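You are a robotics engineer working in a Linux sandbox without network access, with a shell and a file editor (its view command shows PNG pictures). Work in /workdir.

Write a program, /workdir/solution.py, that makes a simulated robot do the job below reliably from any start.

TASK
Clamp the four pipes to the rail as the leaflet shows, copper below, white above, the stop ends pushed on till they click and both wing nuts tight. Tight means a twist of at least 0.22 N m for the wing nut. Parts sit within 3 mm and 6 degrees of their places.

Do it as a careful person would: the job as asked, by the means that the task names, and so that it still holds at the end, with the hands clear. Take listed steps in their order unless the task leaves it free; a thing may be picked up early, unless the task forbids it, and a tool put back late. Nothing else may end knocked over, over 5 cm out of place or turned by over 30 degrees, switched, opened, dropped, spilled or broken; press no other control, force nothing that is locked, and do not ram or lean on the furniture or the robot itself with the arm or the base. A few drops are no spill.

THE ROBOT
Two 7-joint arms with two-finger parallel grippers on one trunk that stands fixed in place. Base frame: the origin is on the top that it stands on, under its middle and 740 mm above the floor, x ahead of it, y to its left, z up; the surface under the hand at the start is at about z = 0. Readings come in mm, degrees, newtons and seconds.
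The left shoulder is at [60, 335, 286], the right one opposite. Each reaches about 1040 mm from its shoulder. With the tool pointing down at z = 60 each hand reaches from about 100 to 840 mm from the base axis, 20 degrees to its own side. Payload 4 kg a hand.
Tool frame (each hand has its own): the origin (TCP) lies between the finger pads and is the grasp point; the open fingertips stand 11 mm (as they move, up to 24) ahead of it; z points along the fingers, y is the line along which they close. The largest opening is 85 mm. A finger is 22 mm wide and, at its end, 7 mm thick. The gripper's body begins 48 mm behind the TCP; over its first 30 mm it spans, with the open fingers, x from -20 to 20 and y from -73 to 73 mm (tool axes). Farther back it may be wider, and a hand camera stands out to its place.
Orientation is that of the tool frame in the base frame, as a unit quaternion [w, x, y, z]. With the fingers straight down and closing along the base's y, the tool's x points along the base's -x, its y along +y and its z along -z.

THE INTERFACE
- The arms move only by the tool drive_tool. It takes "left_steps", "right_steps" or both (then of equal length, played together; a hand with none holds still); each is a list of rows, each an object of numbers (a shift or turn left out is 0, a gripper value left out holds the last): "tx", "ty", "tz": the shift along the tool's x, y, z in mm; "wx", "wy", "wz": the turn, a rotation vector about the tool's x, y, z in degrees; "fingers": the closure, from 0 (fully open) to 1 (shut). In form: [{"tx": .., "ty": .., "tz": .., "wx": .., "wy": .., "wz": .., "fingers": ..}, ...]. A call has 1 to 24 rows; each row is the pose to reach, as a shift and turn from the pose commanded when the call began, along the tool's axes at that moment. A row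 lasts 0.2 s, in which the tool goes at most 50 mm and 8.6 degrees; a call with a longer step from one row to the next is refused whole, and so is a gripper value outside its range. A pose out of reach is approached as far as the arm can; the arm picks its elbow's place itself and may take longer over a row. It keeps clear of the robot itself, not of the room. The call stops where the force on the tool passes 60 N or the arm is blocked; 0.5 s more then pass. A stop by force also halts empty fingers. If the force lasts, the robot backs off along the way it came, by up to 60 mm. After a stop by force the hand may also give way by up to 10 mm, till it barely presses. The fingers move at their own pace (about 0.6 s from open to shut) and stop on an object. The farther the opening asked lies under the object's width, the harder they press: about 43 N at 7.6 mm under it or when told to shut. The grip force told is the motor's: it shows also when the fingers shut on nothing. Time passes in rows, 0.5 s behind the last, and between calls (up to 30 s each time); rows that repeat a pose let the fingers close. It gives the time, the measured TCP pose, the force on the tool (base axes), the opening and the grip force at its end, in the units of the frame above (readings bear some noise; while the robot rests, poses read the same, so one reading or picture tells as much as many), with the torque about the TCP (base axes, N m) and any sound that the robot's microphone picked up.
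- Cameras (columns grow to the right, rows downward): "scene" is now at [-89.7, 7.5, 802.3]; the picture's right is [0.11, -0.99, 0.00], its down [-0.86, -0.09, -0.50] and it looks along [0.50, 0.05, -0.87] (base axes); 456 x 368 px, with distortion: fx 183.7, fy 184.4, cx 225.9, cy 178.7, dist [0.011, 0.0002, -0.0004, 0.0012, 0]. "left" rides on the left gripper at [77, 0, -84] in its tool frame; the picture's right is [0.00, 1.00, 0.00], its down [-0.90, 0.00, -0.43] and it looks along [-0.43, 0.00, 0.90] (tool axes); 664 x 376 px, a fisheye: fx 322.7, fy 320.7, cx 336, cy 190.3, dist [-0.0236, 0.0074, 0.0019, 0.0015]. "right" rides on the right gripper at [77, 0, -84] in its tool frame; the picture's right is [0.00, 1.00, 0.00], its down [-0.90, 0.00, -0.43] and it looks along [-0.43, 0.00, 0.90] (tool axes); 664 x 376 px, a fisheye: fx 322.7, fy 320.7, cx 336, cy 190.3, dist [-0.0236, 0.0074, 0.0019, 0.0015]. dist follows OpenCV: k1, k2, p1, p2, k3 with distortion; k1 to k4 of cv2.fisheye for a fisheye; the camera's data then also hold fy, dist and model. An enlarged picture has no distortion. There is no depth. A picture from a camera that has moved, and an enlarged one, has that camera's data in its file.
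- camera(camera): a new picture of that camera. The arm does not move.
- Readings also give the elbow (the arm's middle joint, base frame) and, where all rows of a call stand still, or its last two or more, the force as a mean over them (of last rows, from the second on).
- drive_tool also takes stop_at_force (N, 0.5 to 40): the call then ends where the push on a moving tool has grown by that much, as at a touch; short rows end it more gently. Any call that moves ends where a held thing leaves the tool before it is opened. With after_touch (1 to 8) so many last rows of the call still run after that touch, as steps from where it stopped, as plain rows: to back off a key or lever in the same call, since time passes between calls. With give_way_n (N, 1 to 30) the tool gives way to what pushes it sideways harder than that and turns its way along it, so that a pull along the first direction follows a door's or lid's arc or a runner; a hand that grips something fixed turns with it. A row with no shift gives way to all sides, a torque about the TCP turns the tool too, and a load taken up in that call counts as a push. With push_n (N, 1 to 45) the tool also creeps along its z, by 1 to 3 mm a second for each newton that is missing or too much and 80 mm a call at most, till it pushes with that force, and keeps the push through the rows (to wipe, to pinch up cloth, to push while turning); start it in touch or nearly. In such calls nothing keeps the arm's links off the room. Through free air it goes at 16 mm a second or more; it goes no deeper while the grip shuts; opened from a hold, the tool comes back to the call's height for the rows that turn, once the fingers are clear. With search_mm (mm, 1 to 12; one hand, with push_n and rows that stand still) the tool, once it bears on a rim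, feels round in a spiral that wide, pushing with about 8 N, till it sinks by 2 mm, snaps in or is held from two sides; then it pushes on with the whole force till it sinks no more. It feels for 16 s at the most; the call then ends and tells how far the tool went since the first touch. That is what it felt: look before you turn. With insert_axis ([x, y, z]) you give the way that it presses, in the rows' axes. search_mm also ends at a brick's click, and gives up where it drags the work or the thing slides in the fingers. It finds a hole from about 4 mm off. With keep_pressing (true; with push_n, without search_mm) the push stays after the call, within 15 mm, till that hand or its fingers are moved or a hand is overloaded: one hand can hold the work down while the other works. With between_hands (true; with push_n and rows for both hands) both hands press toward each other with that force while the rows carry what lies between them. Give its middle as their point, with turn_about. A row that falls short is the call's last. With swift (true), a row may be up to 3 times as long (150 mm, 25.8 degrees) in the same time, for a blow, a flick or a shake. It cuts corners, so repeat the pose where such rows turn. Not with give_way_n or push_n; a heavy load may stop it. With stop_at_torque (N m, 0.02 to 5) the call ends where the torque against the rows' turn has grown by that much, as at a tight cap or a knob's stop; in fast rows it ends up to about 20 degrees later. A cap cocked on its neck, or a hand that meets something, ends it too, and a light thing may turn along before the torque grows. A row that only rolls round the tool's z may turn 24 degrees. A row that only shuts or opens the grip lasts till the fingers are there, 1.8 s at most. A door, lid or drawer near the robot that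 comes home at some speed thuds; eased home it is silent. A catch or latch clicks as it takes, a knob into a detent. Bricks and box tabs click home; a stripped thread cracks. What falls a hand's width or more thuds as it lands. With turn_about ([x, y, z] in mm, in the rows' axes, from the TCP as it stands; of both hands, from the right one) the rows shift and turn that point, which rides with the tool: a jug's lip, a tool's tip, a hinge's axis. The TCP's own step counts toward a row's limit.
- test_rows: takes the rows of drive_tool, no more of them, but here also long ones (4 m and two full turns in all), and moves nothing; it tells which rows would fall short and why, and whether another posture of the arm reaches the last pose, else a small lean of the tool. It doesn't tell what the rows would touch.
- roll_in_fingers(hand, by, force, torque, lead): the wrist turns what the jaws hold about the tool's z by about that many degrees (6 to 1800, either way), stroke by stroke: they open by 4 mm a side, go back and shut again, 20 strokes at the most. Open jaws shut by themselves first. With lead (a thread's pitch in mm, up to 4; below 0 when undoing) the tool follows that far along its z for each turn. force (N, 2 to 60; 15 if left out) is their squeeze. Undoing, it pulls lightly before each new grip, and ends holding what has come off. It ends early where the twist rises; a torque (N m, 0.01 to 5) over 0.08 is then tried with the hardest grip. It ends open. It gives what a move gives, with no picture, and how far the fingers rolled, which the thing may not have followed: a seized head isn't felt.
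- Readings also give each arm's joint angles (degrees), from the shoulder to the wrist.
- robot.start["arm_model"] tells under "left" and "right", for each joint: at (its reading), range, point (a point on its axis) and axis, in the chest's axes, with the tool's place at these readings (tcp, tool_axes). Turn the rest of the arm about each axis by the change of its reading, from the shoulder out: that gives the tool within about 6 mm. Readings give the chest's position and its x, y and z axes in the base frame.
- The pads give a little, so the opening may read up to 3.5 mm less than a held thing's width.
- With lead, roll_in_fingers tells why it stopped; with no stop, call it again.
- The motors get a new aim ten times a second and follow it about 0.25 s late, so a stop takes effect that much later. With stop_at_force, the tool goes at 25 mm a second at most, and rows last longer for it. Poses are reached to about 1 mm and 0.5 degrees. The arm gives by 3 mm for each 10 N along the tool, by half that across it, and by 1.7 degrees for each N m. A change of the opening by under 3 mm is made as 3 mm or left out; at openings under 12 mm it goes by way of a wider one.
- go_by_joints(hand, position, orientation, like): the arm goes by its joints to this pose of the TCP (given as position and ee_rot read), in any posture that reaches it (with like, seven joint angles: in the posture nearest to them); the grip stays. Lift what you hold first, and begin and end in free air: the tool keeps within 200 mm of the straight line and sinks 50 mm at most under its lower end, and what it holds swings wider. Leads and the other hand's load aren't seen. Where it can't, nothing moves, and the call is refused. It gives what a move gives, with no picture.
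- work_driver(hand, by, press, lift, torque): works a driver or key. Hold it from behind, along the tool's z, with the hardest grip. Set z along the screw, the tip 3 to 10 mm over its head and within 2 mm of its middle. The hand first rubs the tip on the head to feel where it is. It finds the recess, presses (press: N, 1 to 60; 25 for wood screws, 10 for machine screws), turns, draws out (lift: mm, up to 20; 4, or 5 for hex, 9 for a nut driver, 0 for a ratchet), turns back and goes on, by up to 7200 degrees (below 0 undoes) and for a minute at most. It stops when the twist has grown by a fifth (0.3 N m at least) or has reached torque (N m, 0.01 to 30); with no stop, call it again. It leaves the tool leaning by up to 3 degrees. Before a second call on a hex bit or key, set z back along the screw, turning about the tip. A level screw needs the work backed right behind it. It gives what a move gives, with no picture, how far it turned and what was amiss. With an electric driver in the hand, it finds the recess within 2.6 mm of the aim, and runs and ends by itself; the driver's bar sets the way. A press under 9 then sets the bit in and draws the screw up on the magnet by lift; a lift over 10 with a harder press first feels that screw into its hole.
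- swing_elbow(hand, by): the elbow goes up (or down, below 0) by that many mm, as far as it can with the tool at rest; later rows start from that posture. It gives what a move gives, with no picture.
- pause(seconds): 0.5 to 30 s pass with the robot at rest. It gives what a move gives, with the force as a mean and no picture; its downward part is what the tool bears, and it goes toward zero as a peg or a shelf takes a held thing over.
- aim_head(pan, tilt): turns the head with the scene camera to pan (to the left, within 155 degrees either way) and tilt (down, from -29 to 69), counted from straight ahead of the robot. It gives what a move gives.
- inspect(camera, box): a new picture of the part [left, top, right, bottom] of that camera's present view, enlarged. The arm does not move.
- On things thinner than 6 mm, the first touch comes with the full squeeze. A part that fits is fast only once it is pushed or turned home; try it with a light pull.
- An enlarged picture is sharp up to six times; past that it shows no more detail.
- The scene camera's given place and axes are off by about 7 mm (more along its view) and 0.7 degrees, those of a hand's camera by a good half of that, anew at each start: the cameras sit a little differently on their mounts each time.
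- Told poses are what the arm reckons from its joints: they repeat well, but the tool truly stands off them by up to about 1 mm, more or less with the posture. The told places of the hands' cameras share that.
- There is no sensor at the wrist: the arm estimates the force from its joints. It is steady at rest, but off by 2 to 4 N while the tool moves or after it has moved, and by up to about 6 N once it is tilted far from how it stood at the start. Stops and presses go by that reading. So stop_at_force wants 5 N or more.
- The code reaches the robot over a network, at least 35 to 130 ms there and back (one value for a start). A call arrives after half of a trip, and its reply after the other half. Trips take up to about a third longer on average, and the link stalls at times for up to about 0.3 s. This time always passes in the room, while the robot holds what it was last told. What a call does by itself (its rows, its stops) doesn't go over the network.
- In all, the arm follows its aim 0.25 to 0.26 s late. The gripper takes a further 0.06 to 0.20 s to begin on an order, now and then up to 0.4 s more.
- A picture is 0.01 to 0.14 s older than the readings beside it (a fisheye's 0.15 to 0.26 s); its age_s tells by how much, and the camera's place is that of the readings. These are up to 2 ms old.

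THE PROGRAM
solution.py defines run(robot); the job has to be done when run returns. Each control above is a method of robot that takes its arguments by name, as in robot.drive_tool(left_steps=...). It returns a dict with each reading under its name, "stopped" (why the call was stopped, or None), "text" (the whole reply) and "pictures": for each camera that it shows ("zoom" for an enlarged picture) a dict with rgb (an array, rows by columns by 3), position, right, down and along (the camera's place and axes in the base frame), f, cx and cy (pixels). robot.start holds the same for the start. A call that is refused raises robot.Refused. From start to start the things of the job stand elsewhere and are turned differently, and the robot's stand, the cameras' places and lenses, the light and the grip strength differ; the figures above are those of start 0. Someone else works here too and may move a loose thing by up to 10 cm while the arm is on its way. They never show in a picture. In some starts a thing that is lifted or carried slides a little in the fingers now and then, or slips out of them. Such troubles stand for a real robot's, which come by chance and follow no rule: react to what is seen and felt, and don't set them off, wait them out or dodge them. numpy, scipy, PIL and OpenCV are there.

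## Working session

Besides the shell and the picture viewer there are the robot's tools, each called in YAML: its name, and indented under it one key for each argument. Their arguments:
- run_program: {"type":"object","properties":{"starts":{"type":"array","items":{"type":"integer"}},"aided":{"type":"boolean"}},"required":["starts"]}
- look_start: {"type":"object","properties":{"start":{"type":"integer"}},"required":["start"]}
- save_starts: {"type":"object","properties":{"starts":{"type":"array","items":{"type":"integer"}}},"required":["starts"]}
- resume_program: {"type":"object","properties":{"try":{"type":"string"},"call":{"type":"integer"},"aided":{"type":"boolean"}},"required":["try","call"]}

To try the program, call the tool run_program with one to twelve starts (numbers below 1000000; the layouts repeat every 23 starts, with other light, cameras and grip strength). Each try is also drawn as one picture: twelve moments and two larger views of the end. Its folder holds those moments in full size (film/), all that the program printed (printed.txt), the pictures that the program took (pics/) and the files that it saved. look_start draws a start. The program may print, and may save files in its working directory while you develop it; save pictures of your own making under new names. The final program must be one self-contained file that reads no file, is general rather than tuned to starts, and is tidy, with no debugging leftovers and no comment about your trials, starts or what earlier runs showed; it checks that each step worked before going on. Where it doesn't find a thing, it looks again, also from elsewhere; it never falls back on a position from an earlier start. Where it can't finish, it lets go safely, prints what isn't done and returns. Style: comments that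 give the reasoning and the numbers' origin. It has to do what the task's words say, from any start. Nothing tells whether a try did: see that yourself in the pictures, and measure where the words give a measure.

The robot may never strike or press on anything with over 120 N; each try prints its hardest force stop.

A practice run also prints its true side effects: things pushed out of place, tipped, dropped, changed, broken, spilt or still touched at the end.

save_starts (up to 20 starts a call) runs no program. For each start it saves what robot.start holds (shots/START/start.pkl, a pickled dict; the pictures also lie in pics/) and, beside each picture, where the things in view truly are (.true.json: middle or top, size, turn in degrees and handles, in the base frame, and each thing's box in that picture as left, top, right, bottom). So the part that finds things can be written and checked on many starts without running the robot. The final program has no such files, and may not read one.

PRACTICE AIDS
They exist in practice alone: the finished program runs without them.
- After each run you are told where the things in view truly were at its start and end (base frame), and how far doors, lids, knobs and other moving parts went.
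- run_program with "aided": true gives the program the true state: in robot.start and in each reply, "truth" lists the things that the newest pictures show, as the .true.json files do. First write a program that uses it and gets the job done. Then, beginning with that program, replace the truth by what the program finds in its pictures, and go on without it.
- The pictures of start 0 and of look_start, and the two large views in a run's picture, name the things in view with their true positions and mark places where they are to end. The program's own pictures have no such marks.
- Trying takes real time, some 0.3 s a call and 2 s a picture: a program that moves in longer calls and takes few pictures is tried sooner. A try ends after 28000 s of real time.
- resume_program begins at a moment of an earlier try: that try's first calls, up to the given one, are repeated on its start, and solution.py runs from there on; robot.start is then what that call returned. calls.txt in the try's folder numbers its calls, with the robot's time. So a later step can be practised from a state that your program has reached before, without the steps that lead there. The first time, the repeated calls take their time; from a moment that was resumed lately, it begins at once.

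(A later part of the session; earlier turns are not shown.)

run_program:
  starts: [129,135,143,125,133,124,144]

```text
start 129: the program ran to its end; ended at 1638 s after 940 calls; force stops 0; side effects: none; picture: runs/046_start129/film.png
truly, at the start (base frame, mm): green clamp half middle [316.0, 119.0, 10.0], turned 108.0 degrees; black middle clamp middle [272.0, -125.0, 22.0], turned -5.0 degrees; green clamp half middle [172.0, -7.0, 10.0], turned 108.0 degrees; clamp cover plate middle [210.0, 245.0, 16.0], turned 137.0 degrees; green clamp half middle [535.0, -16.0, 10.0], turned 36.0 degrees; black middle clamp middle [434.0, 240.0, 22.0], turned -124.0 degrees; green clamp half middle [49.0, 106.0, 10.0], turned 123.0 degrees; clamp cover plate middle [160.0, 291.0, 16.0], turned 137.0 degrees; copper pipe length middle [612.0, -227.0, 25.0], turned 123.0 degrees; copper pipe length middle [645.0, -277.0, 25.0], turned 123.0 degrees; white pipe length middle [678.0, -327.0, 25.0], turned 123.0 degrees; white pipe length middle [711.0, -377.0, 25.0], turned 123.0 degrees; wing nut middle [624.0, -68.0, 9.0], turned -31.0 degrees; wing nut middle [644.0, -11.0, 9.0], turned -52.0 degrees; pipe stop end middle [564.0, -143.0, 14.0], turned -68.0 degrees; pipe stop end middle [754.0, -116.0, 14.0], turned 98.0 degrees
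truly, at the end (base frame, mm): green clamp half middle [357.0, -18.0, 32.0], turned 135.0 degrees; black middle clamp middle [358.0, -17.0, 64.0], turned -46.0 degrees; green clamp half middle [357.0, -16.0, 96.0], turned 134.0 degrees; clamp cover plate middle [477.0, -138.0, 108.0], turned 135.0 degrees; green clamp half middle [477.0, -138.0, 32.0], turned 135.0 degrees; black middle clamp middle [477.0, -137.0, 64.0], turned 135.0 degrees; green clamp half middle [477.0, -138.0, 96.0], turned 135.0 degrees; clamp cover plate middle [357.0, -18.0, 108.0], turned -45.0 degrees; copper pipe length middle [435.0, -60.0, 42.0], turned 45.0 degrees; copper pipe length middle [399.0, -95.0, 42.0], turned 45.0 degrees; white pipe length middle [435.0, -60.0, 86.0], turned 45.0 degrees; white pipe length middle [399.0, -95.0, 86.0], turned 45.0 degrees; wing nut middle [477.0, -138.0, 121.0], turned 166.0 degrees; wing nut middle [357.0, -18.0, 121.0], turned -126.0 degrees; pipe stop end middle [306.0, -1.0, 86.0], turned 45.0 degrees; pipe stop end middle [342.0, 33.0, 86.0], turned -135.0 degrees
1.06 1.71 18 [ 0.7 -3.1 -2.1] [-0.16  0.03 -0.17]
[908 1586s]   stroke 0.0 42.0 0.46 1.09 18 [ 1.3  0.6 -0.2] [ 0.01  0.27 -0.23]
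   LW 911 drive_tool 20.0 [ 443. -318.  461.] [ 195. -186.  658.]
   LW 912 drive_tool 20.3 [ 442. -318.  462.] [ 195. -186.  658.]
[914 1599s]   stroke 0.0 32.0 -0.04 0.49 18 [-1.2 -1.  -0.8] [-0.24 -0.17 -0.2 ]
   LW 916 drive_tool 21.4 [ 440. -319.  467.] [ 197. -186.  657.]
   LW 917 drive_tool 4.3 [ 467. -305.  392.] [ 196. -186.  657.]
   LW 918 drive_tool 4.3 [ 467. -305.  392.] [ 196. -186.  657.]
   LW 919 drive_tool 9.8 [ 460. -311.  417.] [ 197. -185.  657.]
[919 1608s]   stroke 139.83 153.7 -0.14 0.37 17 [ 0.9 -0.4 -1.2] [-0.1   0.21 -0.13]
   LW 920 drive_tool 10.8 [ 458. -311.  421.] [ 196. -185.  657.]
[920 1609s]      135.83 [-0.21  0.07  0.12] -0.17
   LW 921 drive_tool 11.7 [ 457. -312.  425.] [ 197. -185.  657.]
[921 1610s]      131.83 [-0.01  0.34  0.09] -0.17
   LW 922 drive_tool 11.7 [ 457. -313.  425.] [ 196. -185.  657.]
[922 1611s]      127.83 [-0.27  0.14  0.02] -0.17
   LW 923 drive_tool 12.6 [ 455. -313.  429.] [ 197. -185.  657.]
[923 1612s]      123.83 [0.02 0.16 0.02] -0.17
   LW 924 drive_tool 13.7 [ 454. -314.  434.] [ 197. -185.  656.]
[924 1613s]      119.83 [-0.18 -0.29 -0.03] -0.17
   LW 925 drive_tool 13.8 [ 454. -315.  434.] [ 197. -185.  657.]
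[925 1614s]      115.83 [ 0.04 -0.1  -0.16] -0.17
   LW 926 drive_tool 14.9 [ 452. -315.  439.] [ 197. -185.  657.]
[926 1616s]      111.83 [ 0.14  0.11 -0.11] -0.17
   LW 927 drive_tool 15.9 [ 450. -316.  443.] [ 197. -185.  657.]
[927 1617s]      107.83 [ 0.08  0.23 -0.14] -0.17
   LW 928 drive_tool 15.9 [ 450. -316.  443.] [ 197. -185.  657.]
[928 1618s]      103.83 [-0.26  0.   -0.25] -0.17
   LW 929 drive_tool 17.1 [ 448. -317.  448.] [ 197. -185.  657.]
[929 1619s]      99.83 [-0.21  0.18 -0.15] -0.17
   LW 930 drive_tool 17.9 [ 447. -317.  452.] [ 197. -185.  656.]
[930 1620s]      95.83 [0.05 0.21 0.17] -0.17
   LW 931 drive_tool 18.0 [ 446. -316.  452.] [ 197. -185.  657.]
[931 1621s]      91.83 [-0.32 -0.02  0.31] -0.17
   LW 932 drive_tool 19.1 [ 444. -316.  457.] [ 196. -185.  657.]
[932 1622s]      87.83 [-0.35  0.28  0.18] -0.17
   LW 933 drive_tool 20.0 [ 443. -317.  461.] [ 197. -185.  657.]
[933 1623s]      83.83 [-0.33  0.37  0.33] -0.17
   LW 934 drive_tool 21.2 [ 440. -317.  466.] [ 197. -184.  656.]
[934 1624s]      79.83 [-0.11  0.02  0.6 ] -0.17
   LW 935 drive_tool 21.2 [ 440. -316.  466.] [ 197. -184.  656.]
[940 1638s] DONE

start 135: the program crashed; ended at 31 s after 23 calls; force stops 0; side effects: none; picture: runs/046_start135/film.png
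truly, at the start (base frame, mm): green clamp half middle [382.0, 247.0, 10.0], turned 71.0 degrees; black middle clamp middle [185.0, -67.0, 22.0], turned 105.0 degrees; green clamp half middle [128.0, 2.0, 10.0], turned 140.0 degrees; clamp cover plate middle [245.0, 225.0, 16.0], turned 138.0 degrees; green clamp half middle [271.0, 61.0, 10.0], turned 149.0 degrees; black middle clamp middle [12.0, 215.0, 22.0], turned -58.0 degrees; green clamp half middle [184.0, 131.0, 10.0], turned 122.0 degrees; clamp cover plate middle [194.0, 271.0, 16.0], turned 138.0 degrees; copper pipe length middle [688.0, -181.0, 25.0], turned 117.0 degrees; copper pipe length middle [715.0, -235.0, 25.0], turned 117.0 degrees; white pipe length middle [742.0, -289.0, 25.0], turned 117.0 degrees; white pipe length middle [769.0, -342.0, 25.0], turned 117.0 degrees; wing nut middle [449.0, 116.0, 9.0], turned 25.0 degrees; wing nut middle [527.0, 104.0, 9.0], turned 46.0 degrees; pipe stop end middle [578.0, 15.0, 14.0], turned -156.0 degrees; pipe stop end middle [509.0, -8.0, 14.0], turned -8.0 degrees
truly, at the end (base frame, mm): green clamp half middle [382.0, 247.0, 10.0], turned 71.0 degrees; black middle clamp middle [185.0, -67.0, 22.0], turned 105.0 degrees; green clamp half middle [128.0, 2.0, 10.0], turned 140.0 degrees; clamp cover plate middle [245.0, 225.0, 16.0], turned 138.0 degrees; green clamp half middle [271.0, 61.0, 10.0], turned 149.0 degrees; black middle clamp middle [12.0, 215.0, 22.0], turned -58.0 degrees; green clamp half middle [184.0, 131.0, 10.0], turned 122.0 degrees; clamp cover plate middle [194.0, 271.0, 16.0], turned 138.0 degrees; copper pipe length middle [688.0, -181.0, 25.0], turned 117.0 degrees; copper pipe length middle [715.0, -235.0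, 25.0], turned 117.0 degrees; white pipe length middle [742.0, -289.0, 25.0], turned 117.0 degrees; white pipe length middle [769.0, -342.0, 25.0], turned 117.0 degrees; wing nut middle [449.0, 116.0, 9.0], turned 25.0 degrees; wing nut middle [527.0, 104.0, 9.0], turned 46.0 degrees; pipe stop end middle [578.0, 15.0, 14.0], turned -156.0 degrees; pipe stop end middle [509.0, -8.0, 14.0], turned -8.0 degrees
Traceback (most recent call last):
  File "solution.py", line 2362, in run
    JOB[0]=job=Job(robot); job.survey()
                           ~~~~~~~~~~^^
  File "solution.py", line 1707, in survey
    self.calibrate(arm)
    ~~~~~~~~~~~~~~^^^^^
  File "solution.py", line 1737, in calibrate
    raise Hopeless(f"the {arm.side} camera doesn't see the rail well enough")
<run_path>.Hopeless: the right camera doesn't see the rail well enough

start 143: the program ran to its end; ended at 1648 s after 941 calls; force stops 0; side effects: none; picture: runs/046_start143/film.png
truly, at the start (base frame, mm): green clamp half middle [522.0, 95.0, 10.0], turned -42.0 degrees; black middle clamp middle [356.0, 82.0, 22.0], turned -47.0 degrees; green clamp half middle [162.0, 35.0, 10.0], turned 94.0 degrees; clamp cover plate middle [243.0, 219.0, 16.0], turned 112.0 degrees; green clamp half middle [296.0, 142.0, 10.0], turned 112.0 degrees; black middle clamp middle [372.0, 270.0, 22.0], turned -171.0 degrees; green clamp half middle [62.0, 120.0, 10.0], turned 154.0 degrees; clamp cover plate middle [218.0, 283.0, 16.0], turned 112.0 degrees; copper pipe length middle [675.0, -241.0, 25.0], turned 154.0 degrees; copper pipe length middle [729.0, -268.0, 25.0], turned 154.0 degrees; white pipe length middle [783.0, -295.0, 25.0], turned 154.0 degrees; white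 pipe length middle [837.0, -321.0, 25.0], turned 154.0 degrees; wing nut middle [606.0, -24.0, 9.0], turned 163.0 degrees; wing nut middle [335.0, -35.0, 9.0], turned 29.0 degrees; pipe stop end middle [491.0, -12.0, 14.0], turned 73.0 degrees; pipe stop end middle [267.0, -99.0, 14.0], turned 11.0 degrees
truly, at the end (base frame, mm): green clamp half middle [513.0, -173.0, 32.0], turned -45.0 degrees; black middle clamp middle [513.0, -173.0, 64.0], turned -45.0 degrees; green clamp half middle [513.0, -173.0, 96.0], turned 134.0 degrees; clamp cover plate middle [514.0, -173.0, 108.0], turned -45.0 degrees; green clamp half middle [393.0, -53.0, 32.0], turned -45.0 degrees; black middle clamp middle [392.0, -52.0, 64.0], turned 135.0 degrees; green clamp half middle [393.0, -53.0, 96.0], turned 135.0 degrees; clamp cover plate middle [394.0, -53.0, 108.0], turned 135.0 degrees; copper pipe length middle [471.0, -95.0, 42.0], turned 45.0 degrees; copper pipe length middle [435.0, -130.0, 42.0], turned 45.0 degrees; white pipe length middle [470.0, -94.0, 86.0], turned 45.0 degrees; white pipe length middle [435.0, -130.0, 86.0], turned 45.0 degrees; wing nut middle [513.0, -173.0, 121.0], turned -111.0 degrees; wing nut middle [392.0, -53.0, 121.0], turned -142.0 degrees; pipe stop end middle [376.0, -1.0, 86.0], turned 45.0 degrees; pipe stop end middle [341.0, -37.0, 42.0], turned 45.0 degrees
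 stroke 0.0 102.3 1.09 1.49 18 [0.4 1.8 0.9] [ 0.08  0.08 -0.07]
[811 1402s]   stroke 0.0 49.7 0.39 0.87 18 [1.6 2.9 0.7] [-0.01  0.23  0.06]
[816 1414s]   stroke 0.0 27.4 -0.01 0.29 18 [0.6 3.7 0.9] [-0.07 -0.11  0.09]
[821 1423s]   stroke 140.03 153.3 -0.11 0.16 17 [-0.7  0.4  0.9] [-0.02 -0.08  0.01]
[822 1424s]      136.03 [0.17 0.   0.44] 0.0
[823 1425s]      132.03 [-0.18  0.01  0.52] 0.0
SAVED 17 call 825 cpu 201 wall 1680
[827 1431s]   leeway right 33.04
[832 1439s] examine wing nut 0.86 [-1.13 -0.22 -0.32 -0.    1.36 -0.95]
[832 1439s] pick right wing nut 8.67 [516.51  77.5   24.19] [-88.38 -45.  ] 52 False
[837 1448s]   short -0.28 [0.7 2.3 1.1]
[840 1452s] set down 2.4 [510.  105.    8.3] [-30.  45.]
[843 1461s] in hand wing nut 0.93 [ 1.16 -0.53 -0.28  0.   -1.3  -0.  ] 42
[845 1466s]   short -0.21 [-0.9  2.8  0.5]
[851 1475s] examine wing nut 0.91 [  -0.73   12.72   -0.     -0.     -0.   -174.52]
[851 1475s] pick right wing nut 2.11 [498.62 110.73  27.18] [-114.52    0.  ] 38 True
[855 1488s]   short 0.02 [0.  1.8 1.6]
[861 1495s] in hand wing nut 0.92 [ 0.22 -0.58 -0.92  0.   -0.53  0.  ] 18
[865 1502s]   touch [0. 0.] -0.49 144.6 [0.3 1.  4.3]
[868 1508s]   pull 143.3 143.3 [ 1.7  1.9 -7. ] [-0.2   0.03 -0.04]
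[874 1519s]   stroke 0.0 91.2 5.41 5.64 18 [ 1.7 -6.1 -0.6] [-0.31  0.4  -0.06]
[880 1529s]   stroke 0.0 94.4 4.81 5.03 18 [-0.7 -5.6  0.3] [-0.25 -0.02 -0.15]
[886 1540s]   stroke 0.0 96.9 4.01 4.42 18 [ 0.4 -5.3  1. ] [-0.26  0.01 -0.03]
[892 1551s]   stroke 0.0 98.2 3.71 3.8 18 [-0.5 -5.   1.2] [-0.26  0.01 -0.08]
[898 1562s]   stroke 0.0 98.6 2.91 3.18 18 [-0.1 -5.4  0. ] [-0.1   0.03 -0.07]
[904 1573s]   stroke 0.0 98.6 2.31 2.55 18 [-2.1 -4.4  1.2] [-0.27 -0.16  0.01]
[910 1584s]   stroke 0.0 98.4 1.41 1.93 18 [ 1.  -4.2  0.8] [-0.25 -0.08 -0.19]
[916 1597s]   stroke 0.0 42.6 1.71 1.3 18 [ 0.2 -2.6  2.1] [-0.08 -0.01 -0.07]
[921 1608s]   stroke 0.0 30.1 0.91 0.76 18 [-1.4 -1.9  3.5] [-0.21 -0.14 -0.08]
   LW 924 drive_tool 15.0 [ 467. -353.  392.] [ 213. -203.  657.]
   LW 925 drive_tool 15.0 [ 467. -353.  392.] [ 213. -203.  657.]
[927 1621s]   stroke 0.0 23.9 0.11 0.16 18 [-1.2 -1.5  2.4] [-0.2  -0.22  0.01]
   LW 930 drive_tool 8.8 [ 471. -348.  374.] [ 213. -202.  657.]
   LW 931 drive_tool 8.8 [ 471. -348.  374.] [ 213. -202.  657.]
[933 1633s]   stroke 77.53 96.2 -0.09 -0.2 17 [1.8 0.1 1.1] [-0.12  0.14 -0.03]
[934 1634s]      73.53 [-0.3   0.22  0.41] -0.07
[935 1635s]      69.53 [-0.47  0.14  0.81] -0.07
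[941 1648s] DONE

start 125: the program ran to its end; ended at 1470 s after 894 calls; force stops 0; side effects: none; picture: runs/046_start125/film.png
truly, at the start (base frame, mm): green clamp half middle [318.0, 81.0, 10.0], turned -180.0 degrees; black middle clamp middle [-8.0, 188.0, 22.0], turned 93.0 degrees; green clamp half middle [158.0, -89.0, 10.0], turned 143.0 degrees; clamp cover plate middle [218.0, 146.0, 16.0], turned 133.0 degrees; green clamp half middle [137.0, -26.0, 10.0], turned -54.0 degrees; black middle clamp middle [413.0, 157.0, 22.0], turned 56.0 degrees; green clamp half middle [94.0, 92.0, 10.0], turned 148.0 degrees; clamp cover plate middle [172.0, 196.0, 16.0], turned 133.0 degrees; copper pipe length middle [616.0, -340.0, 25.0], turned 155.0 degrees; copper pipe length middle [670.0, -366.0, 25.0], turned 155.0 degrees; white pipe length middle [724.0, -391.0, 25.0], turned 155.0 degrees; white pipe length middle [779.0, -417.0, 25.0], turned 155.0 degrees; wing nut middle [266.0, -112.0, 9.0], turned -20.0 degrees; wing nut middle [473.0, 13.0, 9.0], turned -116.0 degrees; pipe stop end middle [557.0, -81.0, 14.0], turned 7.0 degrees; pipe stop end middle [600.0, -129.0, 14.0], turned 16.0 degrees
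truly, at the end (base frame, mm): green clamp half middle [477.0, -209.0, 32.0], turned 135.0 degrees; black middle clamp middle [357.0, -88.0, 64.0], turned 135.0 degrees; green clamp half middle [477.0, -209.0, 96.0], turned 135.0 degrees; clamp cover plate middle [478.0, -208.0, 108.0], turned 134.0 degrees; green clamp half middle [358.0, -89.0, 32.0], turned -45.0 degrees; black middle clamp middle [477.0, -209.0, 64.0], turned 135.0 degrees; green clamp half middle [357.0, -88.0, 96.0], turned -45.0 degrees; clamp cover plate middle [357.0, -87.0, 108.0], turned 135.0 degrees; copper pipe length middle [435.0, -131.0, 42.0], turned 45.0 degrees; copper pipe length middle [400.0, -166.0, 42.0], turned 45.0 degrees; white pipe length middle [434.0, -130.0, 86.0], turned 45.0 degrees; white pipe length middle [400.0, -166.0, 86.0], turned 45.0 degrees; wing nut middle [477.0, -209.0, 121.0], turned 23.0 degrees; wing nut middle [357.0, -88.0, 121.0], turned 32.0 degrees; pipe stop end middle [342.0, -38.0, 42.0], turned -135.0 degrees; pipe stop end middle [341.0, -37.0, 86.0], turned -135.0 degrees
s]   stroke 0.0 29.2 0.26 0.03 18 [-1.2 -2.1  0.2] [ 0.59 -0.17 -0.03]
   LW 774 drive_tool 6.5 [ 426. -513.  384.] [ 252. -274.  656.]
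   LW 775 drive_tool 6.5 [ 426. -513.  384.] [ 253. -274.  656.]
[776 1260s]   stroke 90.55 108.8 -0.44 -0.27 17 [-1.2 -2.   0.1] [ 0.44 -0.28 -0.06]
[777 1261s]      86.55 [ 0.25 -0.33  0.5 ] 0.03
[778 1262s]      82.55 [ 0.21 -0.35  0.49] 0.03
SAVED 17 call 780 cpu 173 wall 1541
[785 1274s] examine wing nut 0.95 [-0.71  0.03 -1.53  0.11  3.89 -1.59]
[785 1274s] pick right wing nut 6.34 [460.47  19.79  24.19] [-25.95  45.  ] 52 False
[790 1282s]   short -0.08 [-0.8 -1.7  1.2]
[793 1286s] set down 2.08 [440.   70.    8.3] [-30.   -44.82]
[794 1286s]   leeway right 31.44
[798 1298s] in hand wing nut 0.98 [-1.27 -0.09  0.44  0.   -0.72 -0.  ] 42
[800 1303s]   short 0.96 [-0.5 -3.6  3.7]
[805 1310s] examine wing nut 0.92 [  -0.6    -0.8     0.     -0.     -0.   -179.73]
[805 1310s] pick right wing nut 2.18 [439.6   70.92  27.18] [-119.7    0. ] 38 True
[809 1317s]   short 0.12 [-0.9 -1.1  0.8]
[815 1322s] in hand wing nut 0.95 [-0.3  -0.15 -0.21  0.   -0.63 -0.  ] 18
[819 1329s]   touch [0. 0.] -0.69 144.3 [-0.8 -1.7  4.1]
[822 1336s]   pull 143.2 143.2 [ 0.7 -0.7 -6.9] [ 0.34 -0.03  0.1 ]
[828 1346s]   stroke 0.0 83.1 5.61 5.63 18 [-2.7 -8.2 -0.2] [0.23 0.13 0.15]
[833 1356s]   stroke 0.0 95.5 5.11 5.07 18 [-3.6 -7.5  0.2] [ 0.35 -0.1  -0.01]
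[839 1366s]   stroke 0.0 98.3 4.71 4.47 18 [-2.6 -5.   0.7] [ 0.28 -0.1   0.09]
[845 1376s]   stroke 0.0 101.5 3.41 3.85 18 [-2.  -7.1  0.7] [ 0.29 -0.07  0.08]
[851 1387s]   stroke 0.0 102.5 2.81 3.23 18 [-2.5 -5.7  1.1] [ 0.04  0.02 -0.01]
[857 1398s]   stroke 0.0 102.3 2.81 2.61 18 [-2.5 -7.5 -0.1] [ 0.46 -0.08  0.01]
[863 1408s]   stroke 0.0 102.7 2.21 1.98 18 [-4.5 -5.8  1.5] [ 0.28 -0.2   0.02]
[869 1421s]   stroke 0.0 47.1 1.61 1.36 18 [-5.9 -2.6  1.7] [ 0.33 -0.31  0.12]
[874 1432s]   stroke 0.0 34.3 0.81 0.8 18 [-2.8 -4.6  0.3] [ 0.34 -0.15  0.11]
   LW 877 drive_tool 15.1 [ 471. -369.  366.] [ 186. -227.  674.]
   LW 878 drive_tool 15.5 [ 471. -368.  367.] [ 185. -227.  674.]
[880 1445s]   stroke 0.0 32.7 2.41 0.21 18 [-3.6 -2.5  5.8] [ 0.41 -0.2   0.1 ]
   LW 883 drive_tool 13.6 [ 474. -364.  354.] [ 185. -228.  674.]
   LW 884 drive_tool 13.8 [ 474. -364.  355.] [ 185. -228.  675.]
[886 1457s]   stroke 65.14 89.2 2.11 -0.19 17 [-0.6 -1.7  2. ] [ 0.16 -0.05  0.17]
[887 1458s]      61.14 [ 0.44 -0.24  0.75] 0.06
[888 1459s]      57.14 [ 0.1  -0.12  0.8 ] 0.06
[894 1470s] DONE

start 133: the program ran to its end; ended at 1435 s after 851 calls; force stops 0; side effects: none; picture: runs/046_start133/film.png
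truly, at the start (base frame, mm): green clamp half middle [285.0, 108.0, 10.0], turned 124.0 degrees; black middle clamp middle [98.0, -147.0, 22.0], turned 144.0 degrees; green clamp half middle [143.0, 17.0, 10.0], turned 137.0 degrees; clamp cover plate middle [170.0, 184.0, 16.0], turned 137.0 degrees; green clamp half middle [454.0, -43.0, 10.0], turned -49.0 degrees; black middle clamp middle [-53.0, 144.0, 22.0], turned 11.0 degrees; green clamp half middle [85.0, 68.0, 10.0], turned 124.0 degrees; clamp cover plate middle [120.0, 230.0, 16.0], turned 137.0 degrees; copper pipe length middle [528.0, -292.0, 25.0], turned 136.0 degrees; copper pipe length middle [571.0, -333.0, 25.0], turned 136.0 degrees; white pipe length middle [615.0, -375.0, 25.0], turned 136.0 degrees; white pipe length middle [658.0, -416.0, 25.0], turned 136.0 degrees; wing nut middle [520.0, -57.0, 9.0], turned 20.0 degrees; wing nut middle [246.0, 222.0, 9.0], turned 146.0 degrees; pipe stop end middle [408.0, 75.0, 14.0], turned 93.0 degrees; pipe stop end middle [554.0, -135.0, 14.0], turned 111.0 degrees
truly, at the end (base frame, mm): green clamp half middle [406.0, -208.0, 32.0], turned -45.0 degrees; black middle clamp middle [407.0, -209.0, 64.0], turned 135.0 degrees; green clamp half middle [406.0, -209.0, 96.0], turned 135.0 degrees; clamp cover plate middle [407.0, -208.0, 108.0], turned 135.0 degrees; green clamp half middle [287.0, -88.0, 32.0], turned -45.0 degrees; black middle clamp middle [286.0, -88.0, 64.0], turned -45.0 degrees; green clamp half middle [286.0, -88.0, 96.0], turned 135.0 degrees; clamp cover plate middle [286.0, -88.0, 108.0], turned 134.0 degrees; copper pipe length middle [329.0, -166.0, 42.0], turned 45.0 degrees; copper pipe length middle [364.0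, -130.0, 42.0], turned 45.0 degrees; white pipe length middle [364.0, -131.0, 86.0], turned 45.0 degrees; white pipe length middle [329.0, -166.0, 86.0], turned 45.0 degrees; wing nut middle [407.0, -209.0, 121.0], turned -117.0 degrees; wing nut middle [286.0, -88.0, 121.0], turned 143.0 degrees; pipe stop end middle [270.0, -37.0, 86.0], turned 59.0 degrees; pipe stop end middle [235.0, -72.0, 42.0], turned 44.0 degrees
0.0 33.3 2.04 0.03 18 [ 0.1 -0.1  4.5] [0.16 0.11 0.18]
   LW 728 drive_tool 17.7 [ 404. -521.  434.] [ 205. -278.  677.]
   LW 729 drive_tool 7.2 [ 438. -504.  348.] [ 202. -280.  678.]
   LW 730 drive_tool 7.2 [ 438. -505.  349.] [ 202. -280.  679.]
   LW 731 drive_tool 19.4 [ 397. -524.  446.] [ 203. -280.  678.]
[731 1230s]   stroke 114.95 134.5 1.44 -0.19 17 [-0.2  0.4  0.5] [ 0.02 -0.04 -0.06]
   LW 732 drive_tool 20.1 [ 396. -524.  450.] [ 204. -280.  678.]
[732 1231s]      110.95 [ 0.08 -0.22  0.55] 0.09
   LW 733 drive_tool 20.5 [ 395. -524.  452.] [ 203. -280.  678.]
[733 1232s]      106.95 [0.13 0.03 0.7 ] 0.09
   LW 734 drive_tool 20.7 [ 394. -524.  453.] [ 203. -280.  678.]
SAVED 17 call 735 cpu 139 wall 1518
[741 1246s] examine wing nut 0.92 [ 0.57  0.01 -1.74  0.02 -1.57  1.09]
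[741 1246s] pick left wing nut 6.79 [253.01 233.7   24.27] [-123.53   45.  ] 52 False
[746 1254s]   short 0.02 [-1.  -1.6 -0.4]
[749 1258s] set down 3.7 [440.   35.    8.3] [ 30.   -45.02]
[753 1268s] in hand wing nut 0.99 [-0.63  0.05 -0.96 -0.    3.35  0.  ] 42
[755 1273s]   short 0.43 [-1.4 -1.6  1.4]
[761 1281s] examine wing nut 0.97 [ -0.91  -0.67  -0.    -0.    -0.   179.62]
[761 1281s] pick left wing nut 2.13 [438.96  35.45  27.18] [-240.26    0.  ] 38 True
[765 1288s]   short -0.78 [-1.  -0.4  1.5]
[771 1295s] in hand wing nut 0.92 [0.06 0.09 0.27 0.   1.14 0.  ] 18
[776 1305s]   touch [0. 0.] 0.03 144.8 [ 1.4 -2.2 -0.6]
[779 1311s]   pull 143.7 143.7 [ 1.5 -3.8 -5.8] [ 0.2  -0.31  0.21]
[785 1321s]   stroke 0.0 91.0 6.43 6.37 18 [ 1.  -4.2  0.1] [ 0.31 -0.17  0.26]
[791 1332s]   stroke 0.0 93.1 6.03 5.76 18 [ 2.7 -1.5 -0.2] [ 0.14 -0.03  0.13]
[797 1342s]   stroke 0.0 95.8 5.23 5.15 18 [ 2.4 -1.4  1.1] [ 0.31 -0.11  0.12]
[803 1352s]   stroke 0.0 96.2 5.03 4.52 18 [ 2.5 -2.4  1.1] [ 0.13 -0.27  0.1 ]
[809 1362s]   stroke 0.0 96.7 4.13 3.9 18 [ 3.8 -0.4  0.7] [ 0.13 -0.11  0.08]
[815 1372s]   stroke 0.0 96.4 3.43 3.27 18 [1.5 0.2 0.7] [ 0.03 -0.2  -0.01]
[821 1382s]   stroke 0.0 97.1 2.93 2.65 18 [ 1.7 -1.  -0.2] [ 0.31 -0.19 -0.07]
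[827 1392s]   stroke 0.0 96.5 2.43 2.02 18 [2.5 0.6 0.8] [ 0.   -0.21  0.18]
[833 1402s]   stroke 0.0 96.7 1.33 1.4 18 [ 2.3 -1.4  0.6] [ 0.02 -0.3   0.1 ]
[839 1415s]   stroke 0.0 38.5 1.13 0.77 18 [ 1.7 -1.4  0.7] [ 0.39 -0.04 -0.1 ]
[844 1424s]   stroke 116.79 132.8 1.23 0.58 17 [-1.   0.   0.7] [ 0.16 -0.18 -0.07]
[845 1425s]      112.79 [ 0.19 -0.3   0.5 ] 0.07
[846 1426s]      108.79 [ 0.37 -0.21  0.57] 0.07
[851 1435s] DONE

start 124: the program ran to its end; ended at 1379 s after 830 calls; force stops 0; side effects: none; picture: runs/046_start124/film.png
truly, at the start (base frame, mm): green clamp half middle [269.0, 83.0, 10.0], turned 47.0 degrees; black middle clamp middle [224.0, -42.0, 22.0], turned -14.0 degrees; green clamp half middle [127.0, 42.0, 10.0], turned 147.0 degrees; clamp cover plate middle [310.0, 155.0, 16.0], turned 123.0 degrees; green clamp half middle [400.0, 119.0, 10.0], turned -141.0 degrees; black middle clamp middle [190.0, 24.0, 22.0], turned -43.0 degrees; green clamp half middle [114.0, 139.0, 10.0], turned 141.0 degrees; clamp cover plate middle [273.0, 212.0, 16.0], turned 123.0 degrees; copper pipe length middle [641.0, -266.0, 25.0], turned 144.0 degrees; copper pipe length middle [690.0, -301.0, 25.0], turned 144.0 degrees; white pipe length middle [739.0, -336.0, 25.0], turned 144.0 degrees; white pipe length middle [787.0, -371.0, 25.0], turned 144.0 degrees; wing nut middle [624.0, -58.0, 9.0], turned 173.0 degrees; wing nut middle [474.0, 34.0, 9.0], turned -173.0 degrees; pipe stop end middle [509.0, -76.0, 14.0], turned -118.0 degrees; pipe stop end middle [535.0, -15.0, 14.0], turned -125.0 degrees
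truly, at the end (base frame, mm): green clamp half middle [357.0, -88.0, 32.0], turned 135.0 degrees; black middle clamp middle [478.0, -209.0, 64.0], turned -45.0 degrees; green clamp half middle [478.0, -208.0, 96.0], turned 135.0 degrees; clamp cover plate middle [478.0, -209.0, 108.0], turned 135.0 degrees; green clamp half middle [478.0, -208.0, 32.0], turned -45.0 degrees; black middle clamp middle [358.0, -88.0, 64.0], turned -45.0 degrees; green clamp half middle [358.0, -88.0, 96.0], turned 135.0 degrees; clamp cover plate middle [357.0, -88.0, 108.0], turned 135.0 degrees; copper pipe length middle [434.0, -129.0, 42.0], turned 45.0 degrees; copper pipe length middle [399.0, -165.0, 42.0], turned 45.0 degrees; white pipe length middle [435.0, -130.0, 86.0], turned 45.0 degrees; white pipe length middle [400.0, -166.0, 86.0], turned 45.0 degrees; wing nut middle [357.0, -88.0, 121.0], turned 41.0 degrees; wing nut middle [477.0, -209.0, 121.0], turned 24.0 degrees; pipe stop end middle [306.0, -72.0, 42.0], turned -135.0 degrees; pipe stop end middle [342.0, -37.0, 86.0], turned -135.0 degrees
0.14]
[679 1108s]   stroke 0.0 100.0 3.75 3.43 18 [-1.8  2.3  1.8] [-0.04 -0.13  0.08]
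[685 1118s]   stroke 0.0 100.4 2.95 2.81 18 [0.7 2.8 0.6] [-0.13 -0.03  0.04]
[691 1128s]   stroke 0.0 101.0 2.05 2.18 18 [2.1 2.  1.3] [-0.09  0.07  0.09]
[697 1138s]   stroke 0.0 100.3 1.35 1.56 18 [-0.3  1.8  0.7] [0.12 0.12 0.12]
[703 1152s]   stroke 0.0 43.3 0.95 0.93 18 [-1.5  3.1  2.4] [-0.02 -0.08  0.21]
[709 1164s]   stroke 0.0 35.9 0.45 0.34 18 [-1.   3.5  2. ] [ 0.04 -0.12  0.12]
[714 1175s]   stroke 98.23 116.0 0.15 0.07 17 [-0.1  1.7  1.8] [0.09 0.07 0.08]
[715 1176s]      94.23 [-0.14 -0.02  0.49] 0.1
[716 1177s]      90.23 [-0.23  0.08  0.59] 0.1
[717 1178s]      86.23 [ 0.18 -0.15  0.65] 0.1
SAVED 17 call 719 cpu 150 wall 1458
[723 1187s] examine wing nut 0.9 [-0.41 -0.03 -0.51  0.05 -0.68  4.71]
[723 1187s] pick right wing nut 7.49 [624.86 -51.58  25.26] [-96.81  15.  ] 52 False
[728 1196s]   short -0.59 [-0.2 -0.3  0.4]
[731 1199s] set down 2.75 [580.  -35.    8.3] [-60. -60.]
[734 1206s] in hand wing nut 0.96 [-0.57 -0.01  0.21 -0.   -1.1   0.  ] 42
[736 1211s]   short -0.35 [1.5 0.7 3.5]
[742 1221s] examine wing nut 0.95 [  -1.04    3.7    -0.      0.     -0.   -178.39]
[742 1221s] pick right wing nut 2.32 [582.77 -37.67  27.18] [-148.06    0.  ] 38 True
[746 1228s]   short -0.28 [0.8 0.1 2.5]
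[752 1234s] in hand wing nut 0.85 [-0.42 -0.12 -0.06  0.   -0.64  0.  ] 18
[756 1240s]   touch [0. 0.] -0.56 144.3 [-0.1 -1.2  5.3]
[759 1247s]   pull 143.3 143.3 [ 0.5  0.4 -8. ] [-0.05  0.05  0.08]
[765 1257s]   stroke 0.0 81.7 5.64 5.86 18 [-1.6 -4.   1.8] [0.14 0.08 0.09]
[770 1266s]   stroke 0.0 81.4 5.14 5.31 18 [-1.9 -2.7  1.5] [-0.02 -0.07  0.22]
[775 1276s]   stroke 0.0 94.4 4.64 4.75 18 [-3.1 -2.5  1. ] [0.   0.09 0.16]
[781 1286s]   stroke 0.0 109.8 3.64 4.12 18 [-4.7 -3.   1.3] [0.1  0.1  0.17]
[787 1297s]   stroke 0.0 109.7 2.84 3.5 18 [-2.5 -3.2  2.5] [0.03 0.2  0.17]
[793 1308s]   stroke 0.0 109.9 2.54 2.87 18 [-2.7 -2.   0.7] [-0.13  0.33  0.24]
[799 1318s]   stroke 0.0 109.9 1.94 2.25 17 [ 2.4 -5.2  1.6] [-0.06  0.32  0.13]
[805 1330s]   stroke 0.0 110.3 1.64 1.62 16 [-4.2 -2.4  1.6] [ 0.07 -0.03  0.17]
[811 1343s]   stroke 0.0 54.3 1.24 1.0 17 [-3.8  0.5  1. ] [-0.11 -0.08  0.11]
[816 1354s]   stroke 0.0 34.7 0.14 0.41 16 [-3.4  0.4  1.5] [ 0.07 -0.08  0.16]
[822 1366s]   stroke 73.19 95.9 0.14 0.06 17 [0.1 1.3 2.2] [-0.21  0.07  0.17]
[823 1366s]      69.19 [-0.21 -0.13  0.72] 0.15
[824 1368s]      65.19 [0.05 0.07 1.03] 0.15
[830 1379s] DONE

start 144: the program ran to its end; ended at 1600 s after 947 calls; force stops 0; side effects: none; picture: runs/046_start144/film.png
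truly, at the start (base frame, mm): green clamp half middle [30.0, 174.0, 10.0], turned -47.0 degrees; black middle clamp middle [263.0, 28.0, 22.0], turned -143.0 degrees; green clamp half middle [131.0, -40.0, 10.0], turned 151.0 degrees; clamp cover plate middle [292.0, 123.0, 16.0], turned 105.0 degrees; green clamp half middle [419.0, 61.0, 10.0], turned -47.0 degrees; black middle clamp middle [342.0, -245.0, 22.0], turned -113.0 degrees; green clamp half middle [135.0, 80.0, 10.0], turned 135.0 degrees; clamp cover plate middle [274.0, 189.0, 16.0], turned 105.0 degrees; copper pipe length middle [577.0, -300.0, 25.0], turned 135.0 degrees; copper pipe length middle [620.0, -343.0, 25.0], turned 135.0 degrees; white pipe length middle [662.0, -385.0, 25.0], turned 135.0 degrees; white pipe length middle [704.0, -428.0, 25.0], turned 135.0 degrees; wing nut middle [426.0, 154.0, 9.0], turned -45.0 degrees; wing nut middle [325.0, 51.0, 9.0], turned 102.0 degrees; pipe stop end middle [388.0, -320.0, 14.0], turned 57.0 degrees; pipe stop end middle [314.0, -46.0, 14.0], turned 114.0 degrees
truly, at the end (base frame, mm): green clamp half middle [357.0, -88.0, 32.0], turned 135.0 degrees; black middle clamp middle [357.0, -88.0, 64.0], turned 135.0 degrees; green clamp half middle [357.0, -88.0, 96.0], turned 135.0 degrees; clamp cover plate middle [478.0, -208.0, 108.0], turned 135.0 degrees; green clamp half middle [477.0, -209.0, 32.0], turned -45.0 degrees; black middle clamp middle [477.0, -208.0, 64.0], turned -45.0 degrees; green clamp half middle [477.0, -208.0, 96.0], turned 135.0 degrees; clamp cover plate middle [356.0, -88.0, 108.0], turned 135.0 degrees; copper pipe length middle [435.0, -131.0, 42.0], turned 45.0 degrees; copper pipe length middle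 [399.0, -166.0, 42.0], turned 45.0 degrees; white pipe length middle [435.0, -130.0, 86.0], turned 45.0 degrees; white pipe length middle [400.0, -166.0, 86.0], turned 45.0 degrees; wing nut middle [357.0, -88.0, 121.0], turned 175.0 degrees; wing nut middle [477.0, -209.0, 121.0], turned -131.0 degrees; pipe stop end middle [341.0, -37.0, 86.0], turned 45.0 degrees; pipe stop end middle [307.0, -73.0, 86.0], turned 45.0 degrees
.12 0.35] 0.26
[815 1370s]      8.6 [0.16 0.51 0.19] 0.26
[816 1371s]      4.6 [0.05 0.18 0.19] 0.26
[817 1372s]      0.6 [-0.14  0.04  0.1 ] 0.26
   LW 820 drive_tool 19.5 [ 425. -514.  386.] [ 251. -275.  657.]
   LW 821 drive_tool 19.5 [ 425. -514.  386.] [ 251. -275.  657.]
[822 1382s]   stroke 135.13 150.3 0.55 -0.42 16 [ 0.5 -0.1  0. ] [-0.04  0.25 -0.04]
[823 1383s]      131.13 [0.21 0.2  0.33] 0.26
[824 1384s]      127.13 [0.26 0.19 0.49] 0.26
[825 1385s]      123.13 [0.09 0.27 0.28] 0.26
[826 1386s]      119.13 [0.23 0.04 0.68] 0.26
[827 1387s]      115.13 [0.1  0.02 0.56] 0.26
[828 1388s]      111.13 [ 0.27 -0.08  0.68] 0.26
[829 1388s]      107.13 [0.02 0.16 0.96] 0.26
SAVED 17 call 831 cpu 204 wall 1717
[838 1407s] examine wing nut 0.91 [ 0.56  0.07 -0.97  0.59 -6.53  6.41]
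[838 1407s] pick left wing nut 7.23 [416.55 144.08  24.41] [43.99 45.  ] 52 False
[843 1417s]   short -0.06 [-1.3 -1.5  1.2]
[846 1420s] set down 2.73 [510.   35.    8.3] [ 60.   -44.19]
[849 1427s] in hand wing nut 0.92 [-0.16  0.19 -1.85 -0.   -0.54  0.  ] 42
[851 1432s]   short -0.2 [-1.1 -3.1  2.1]
[857 1441s] examine wing nut 0.94 [-1.35 -0.79  0.   -0.    0.   -1.6 ]
[857 1441s] pick left wing nut 2.26 [508.44  34.98  27.18] [-211.11    0.  ] 38 True
[861 1448s]   short -0.38 [-0.9 -1.5  1.2]
[867 1456s] in hand wing nut 0.95 [ 0.98  0.14 -0.99 -0.   -0.31 -0.  ] 18
[872 1465s]   touch [0. 0.] -1.13 144.0 [-1.7 -0.2  2.6]
[875 1472s]   pull 143.0 143.0 [-1.8  2.2 -3.9] [ 0.51 -0.42  0.  ]
[881 1482s]   stroke 0.0 77.7 4.87 5.33 16 [-4.8 -0.9  1.1] [ 0.35 -0.05 -0.26]
[887 1492s]   stroke 0.0 91.4 4.67 4.71 16 [-3.6  1.   0.2] [ 0.49 -0.23  0.  ]
[893 1502s]   stroke 0.0 91.6 3.57 4.08 16 [-5.4  0.1  1.3] [ 0.49 -0.27 -0.19]
[899 1511s]   stroke 0.0 91.9 3.07 3.46 16 [-4.3 -0.1  0.7] [ 0.45 -0.4  -0.21]
[905 1521s]   stroke 0.0 92.1 2.47 2.83 16 [-3.   2.   1.8] [ 0.24  0.04 -0.14]
[911 1532s]   stroke 0.0 92.2 1.87 2.21 16 [-2.9  0.   0. ] [ 0.43  0.04 -0.13]
[917 1542s]   stroke 0.0 92.4 1.47 1.58 16 [-3.4  0.6  1. ] [ 0.06 -0.17 -0.1 ]
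[923 1554s]   stroke 0.0 35.2 0.57 0.96 16 [-0.9  2.   0.7] [ 0.3  -0.06 -0.1 ]
[929 1567s]   stroke 0.0 24.1 0.07 0.36 16 [-2.1  1.3  0.6] [ 0.24 -0.08  0.05]
[935 1580s]   stroke 0.0 22.6 -0.93 -0.26 16 [-0.1  0.5  1.2] [ 0.3   0.04 -0.07]
[940 1588s]   stroke 143.47 156.8 -0.33 -0.39 17 [-0.6  0.3  0.2] [ 0.24 -0.16 -0.25]
[941 1589s]      139.47 [0.25 0.09 0.29] -0.13
[942 1590s]      135.47 [0.11 0.04 0.45] -0.13
[947 1600s] DONE
```

```bash
cd /workdir && wc -l src/* && ls runs | tail -20
```

```text
   109 src/a_head.py
   295 src/b_models.py
   176 src/c_vision.py
   193 src/d_maps.py
   111 src/d_stray.py
   345 src/e_arms.py
   122 src/f_table.py
   224 src/g_plans.py
   165 src/h_job.py
   557 src/i_steps.py
  2297 total
043_start53
043_start54
043_start6
043_start63
043_start67
044_start115
044_start116
044_start117
044_start118
044_start119
044_start120
044_start121
045_start120
046_start124
046_start125
046_start129
046_start133
046_start135
046_start143
046_start144
```

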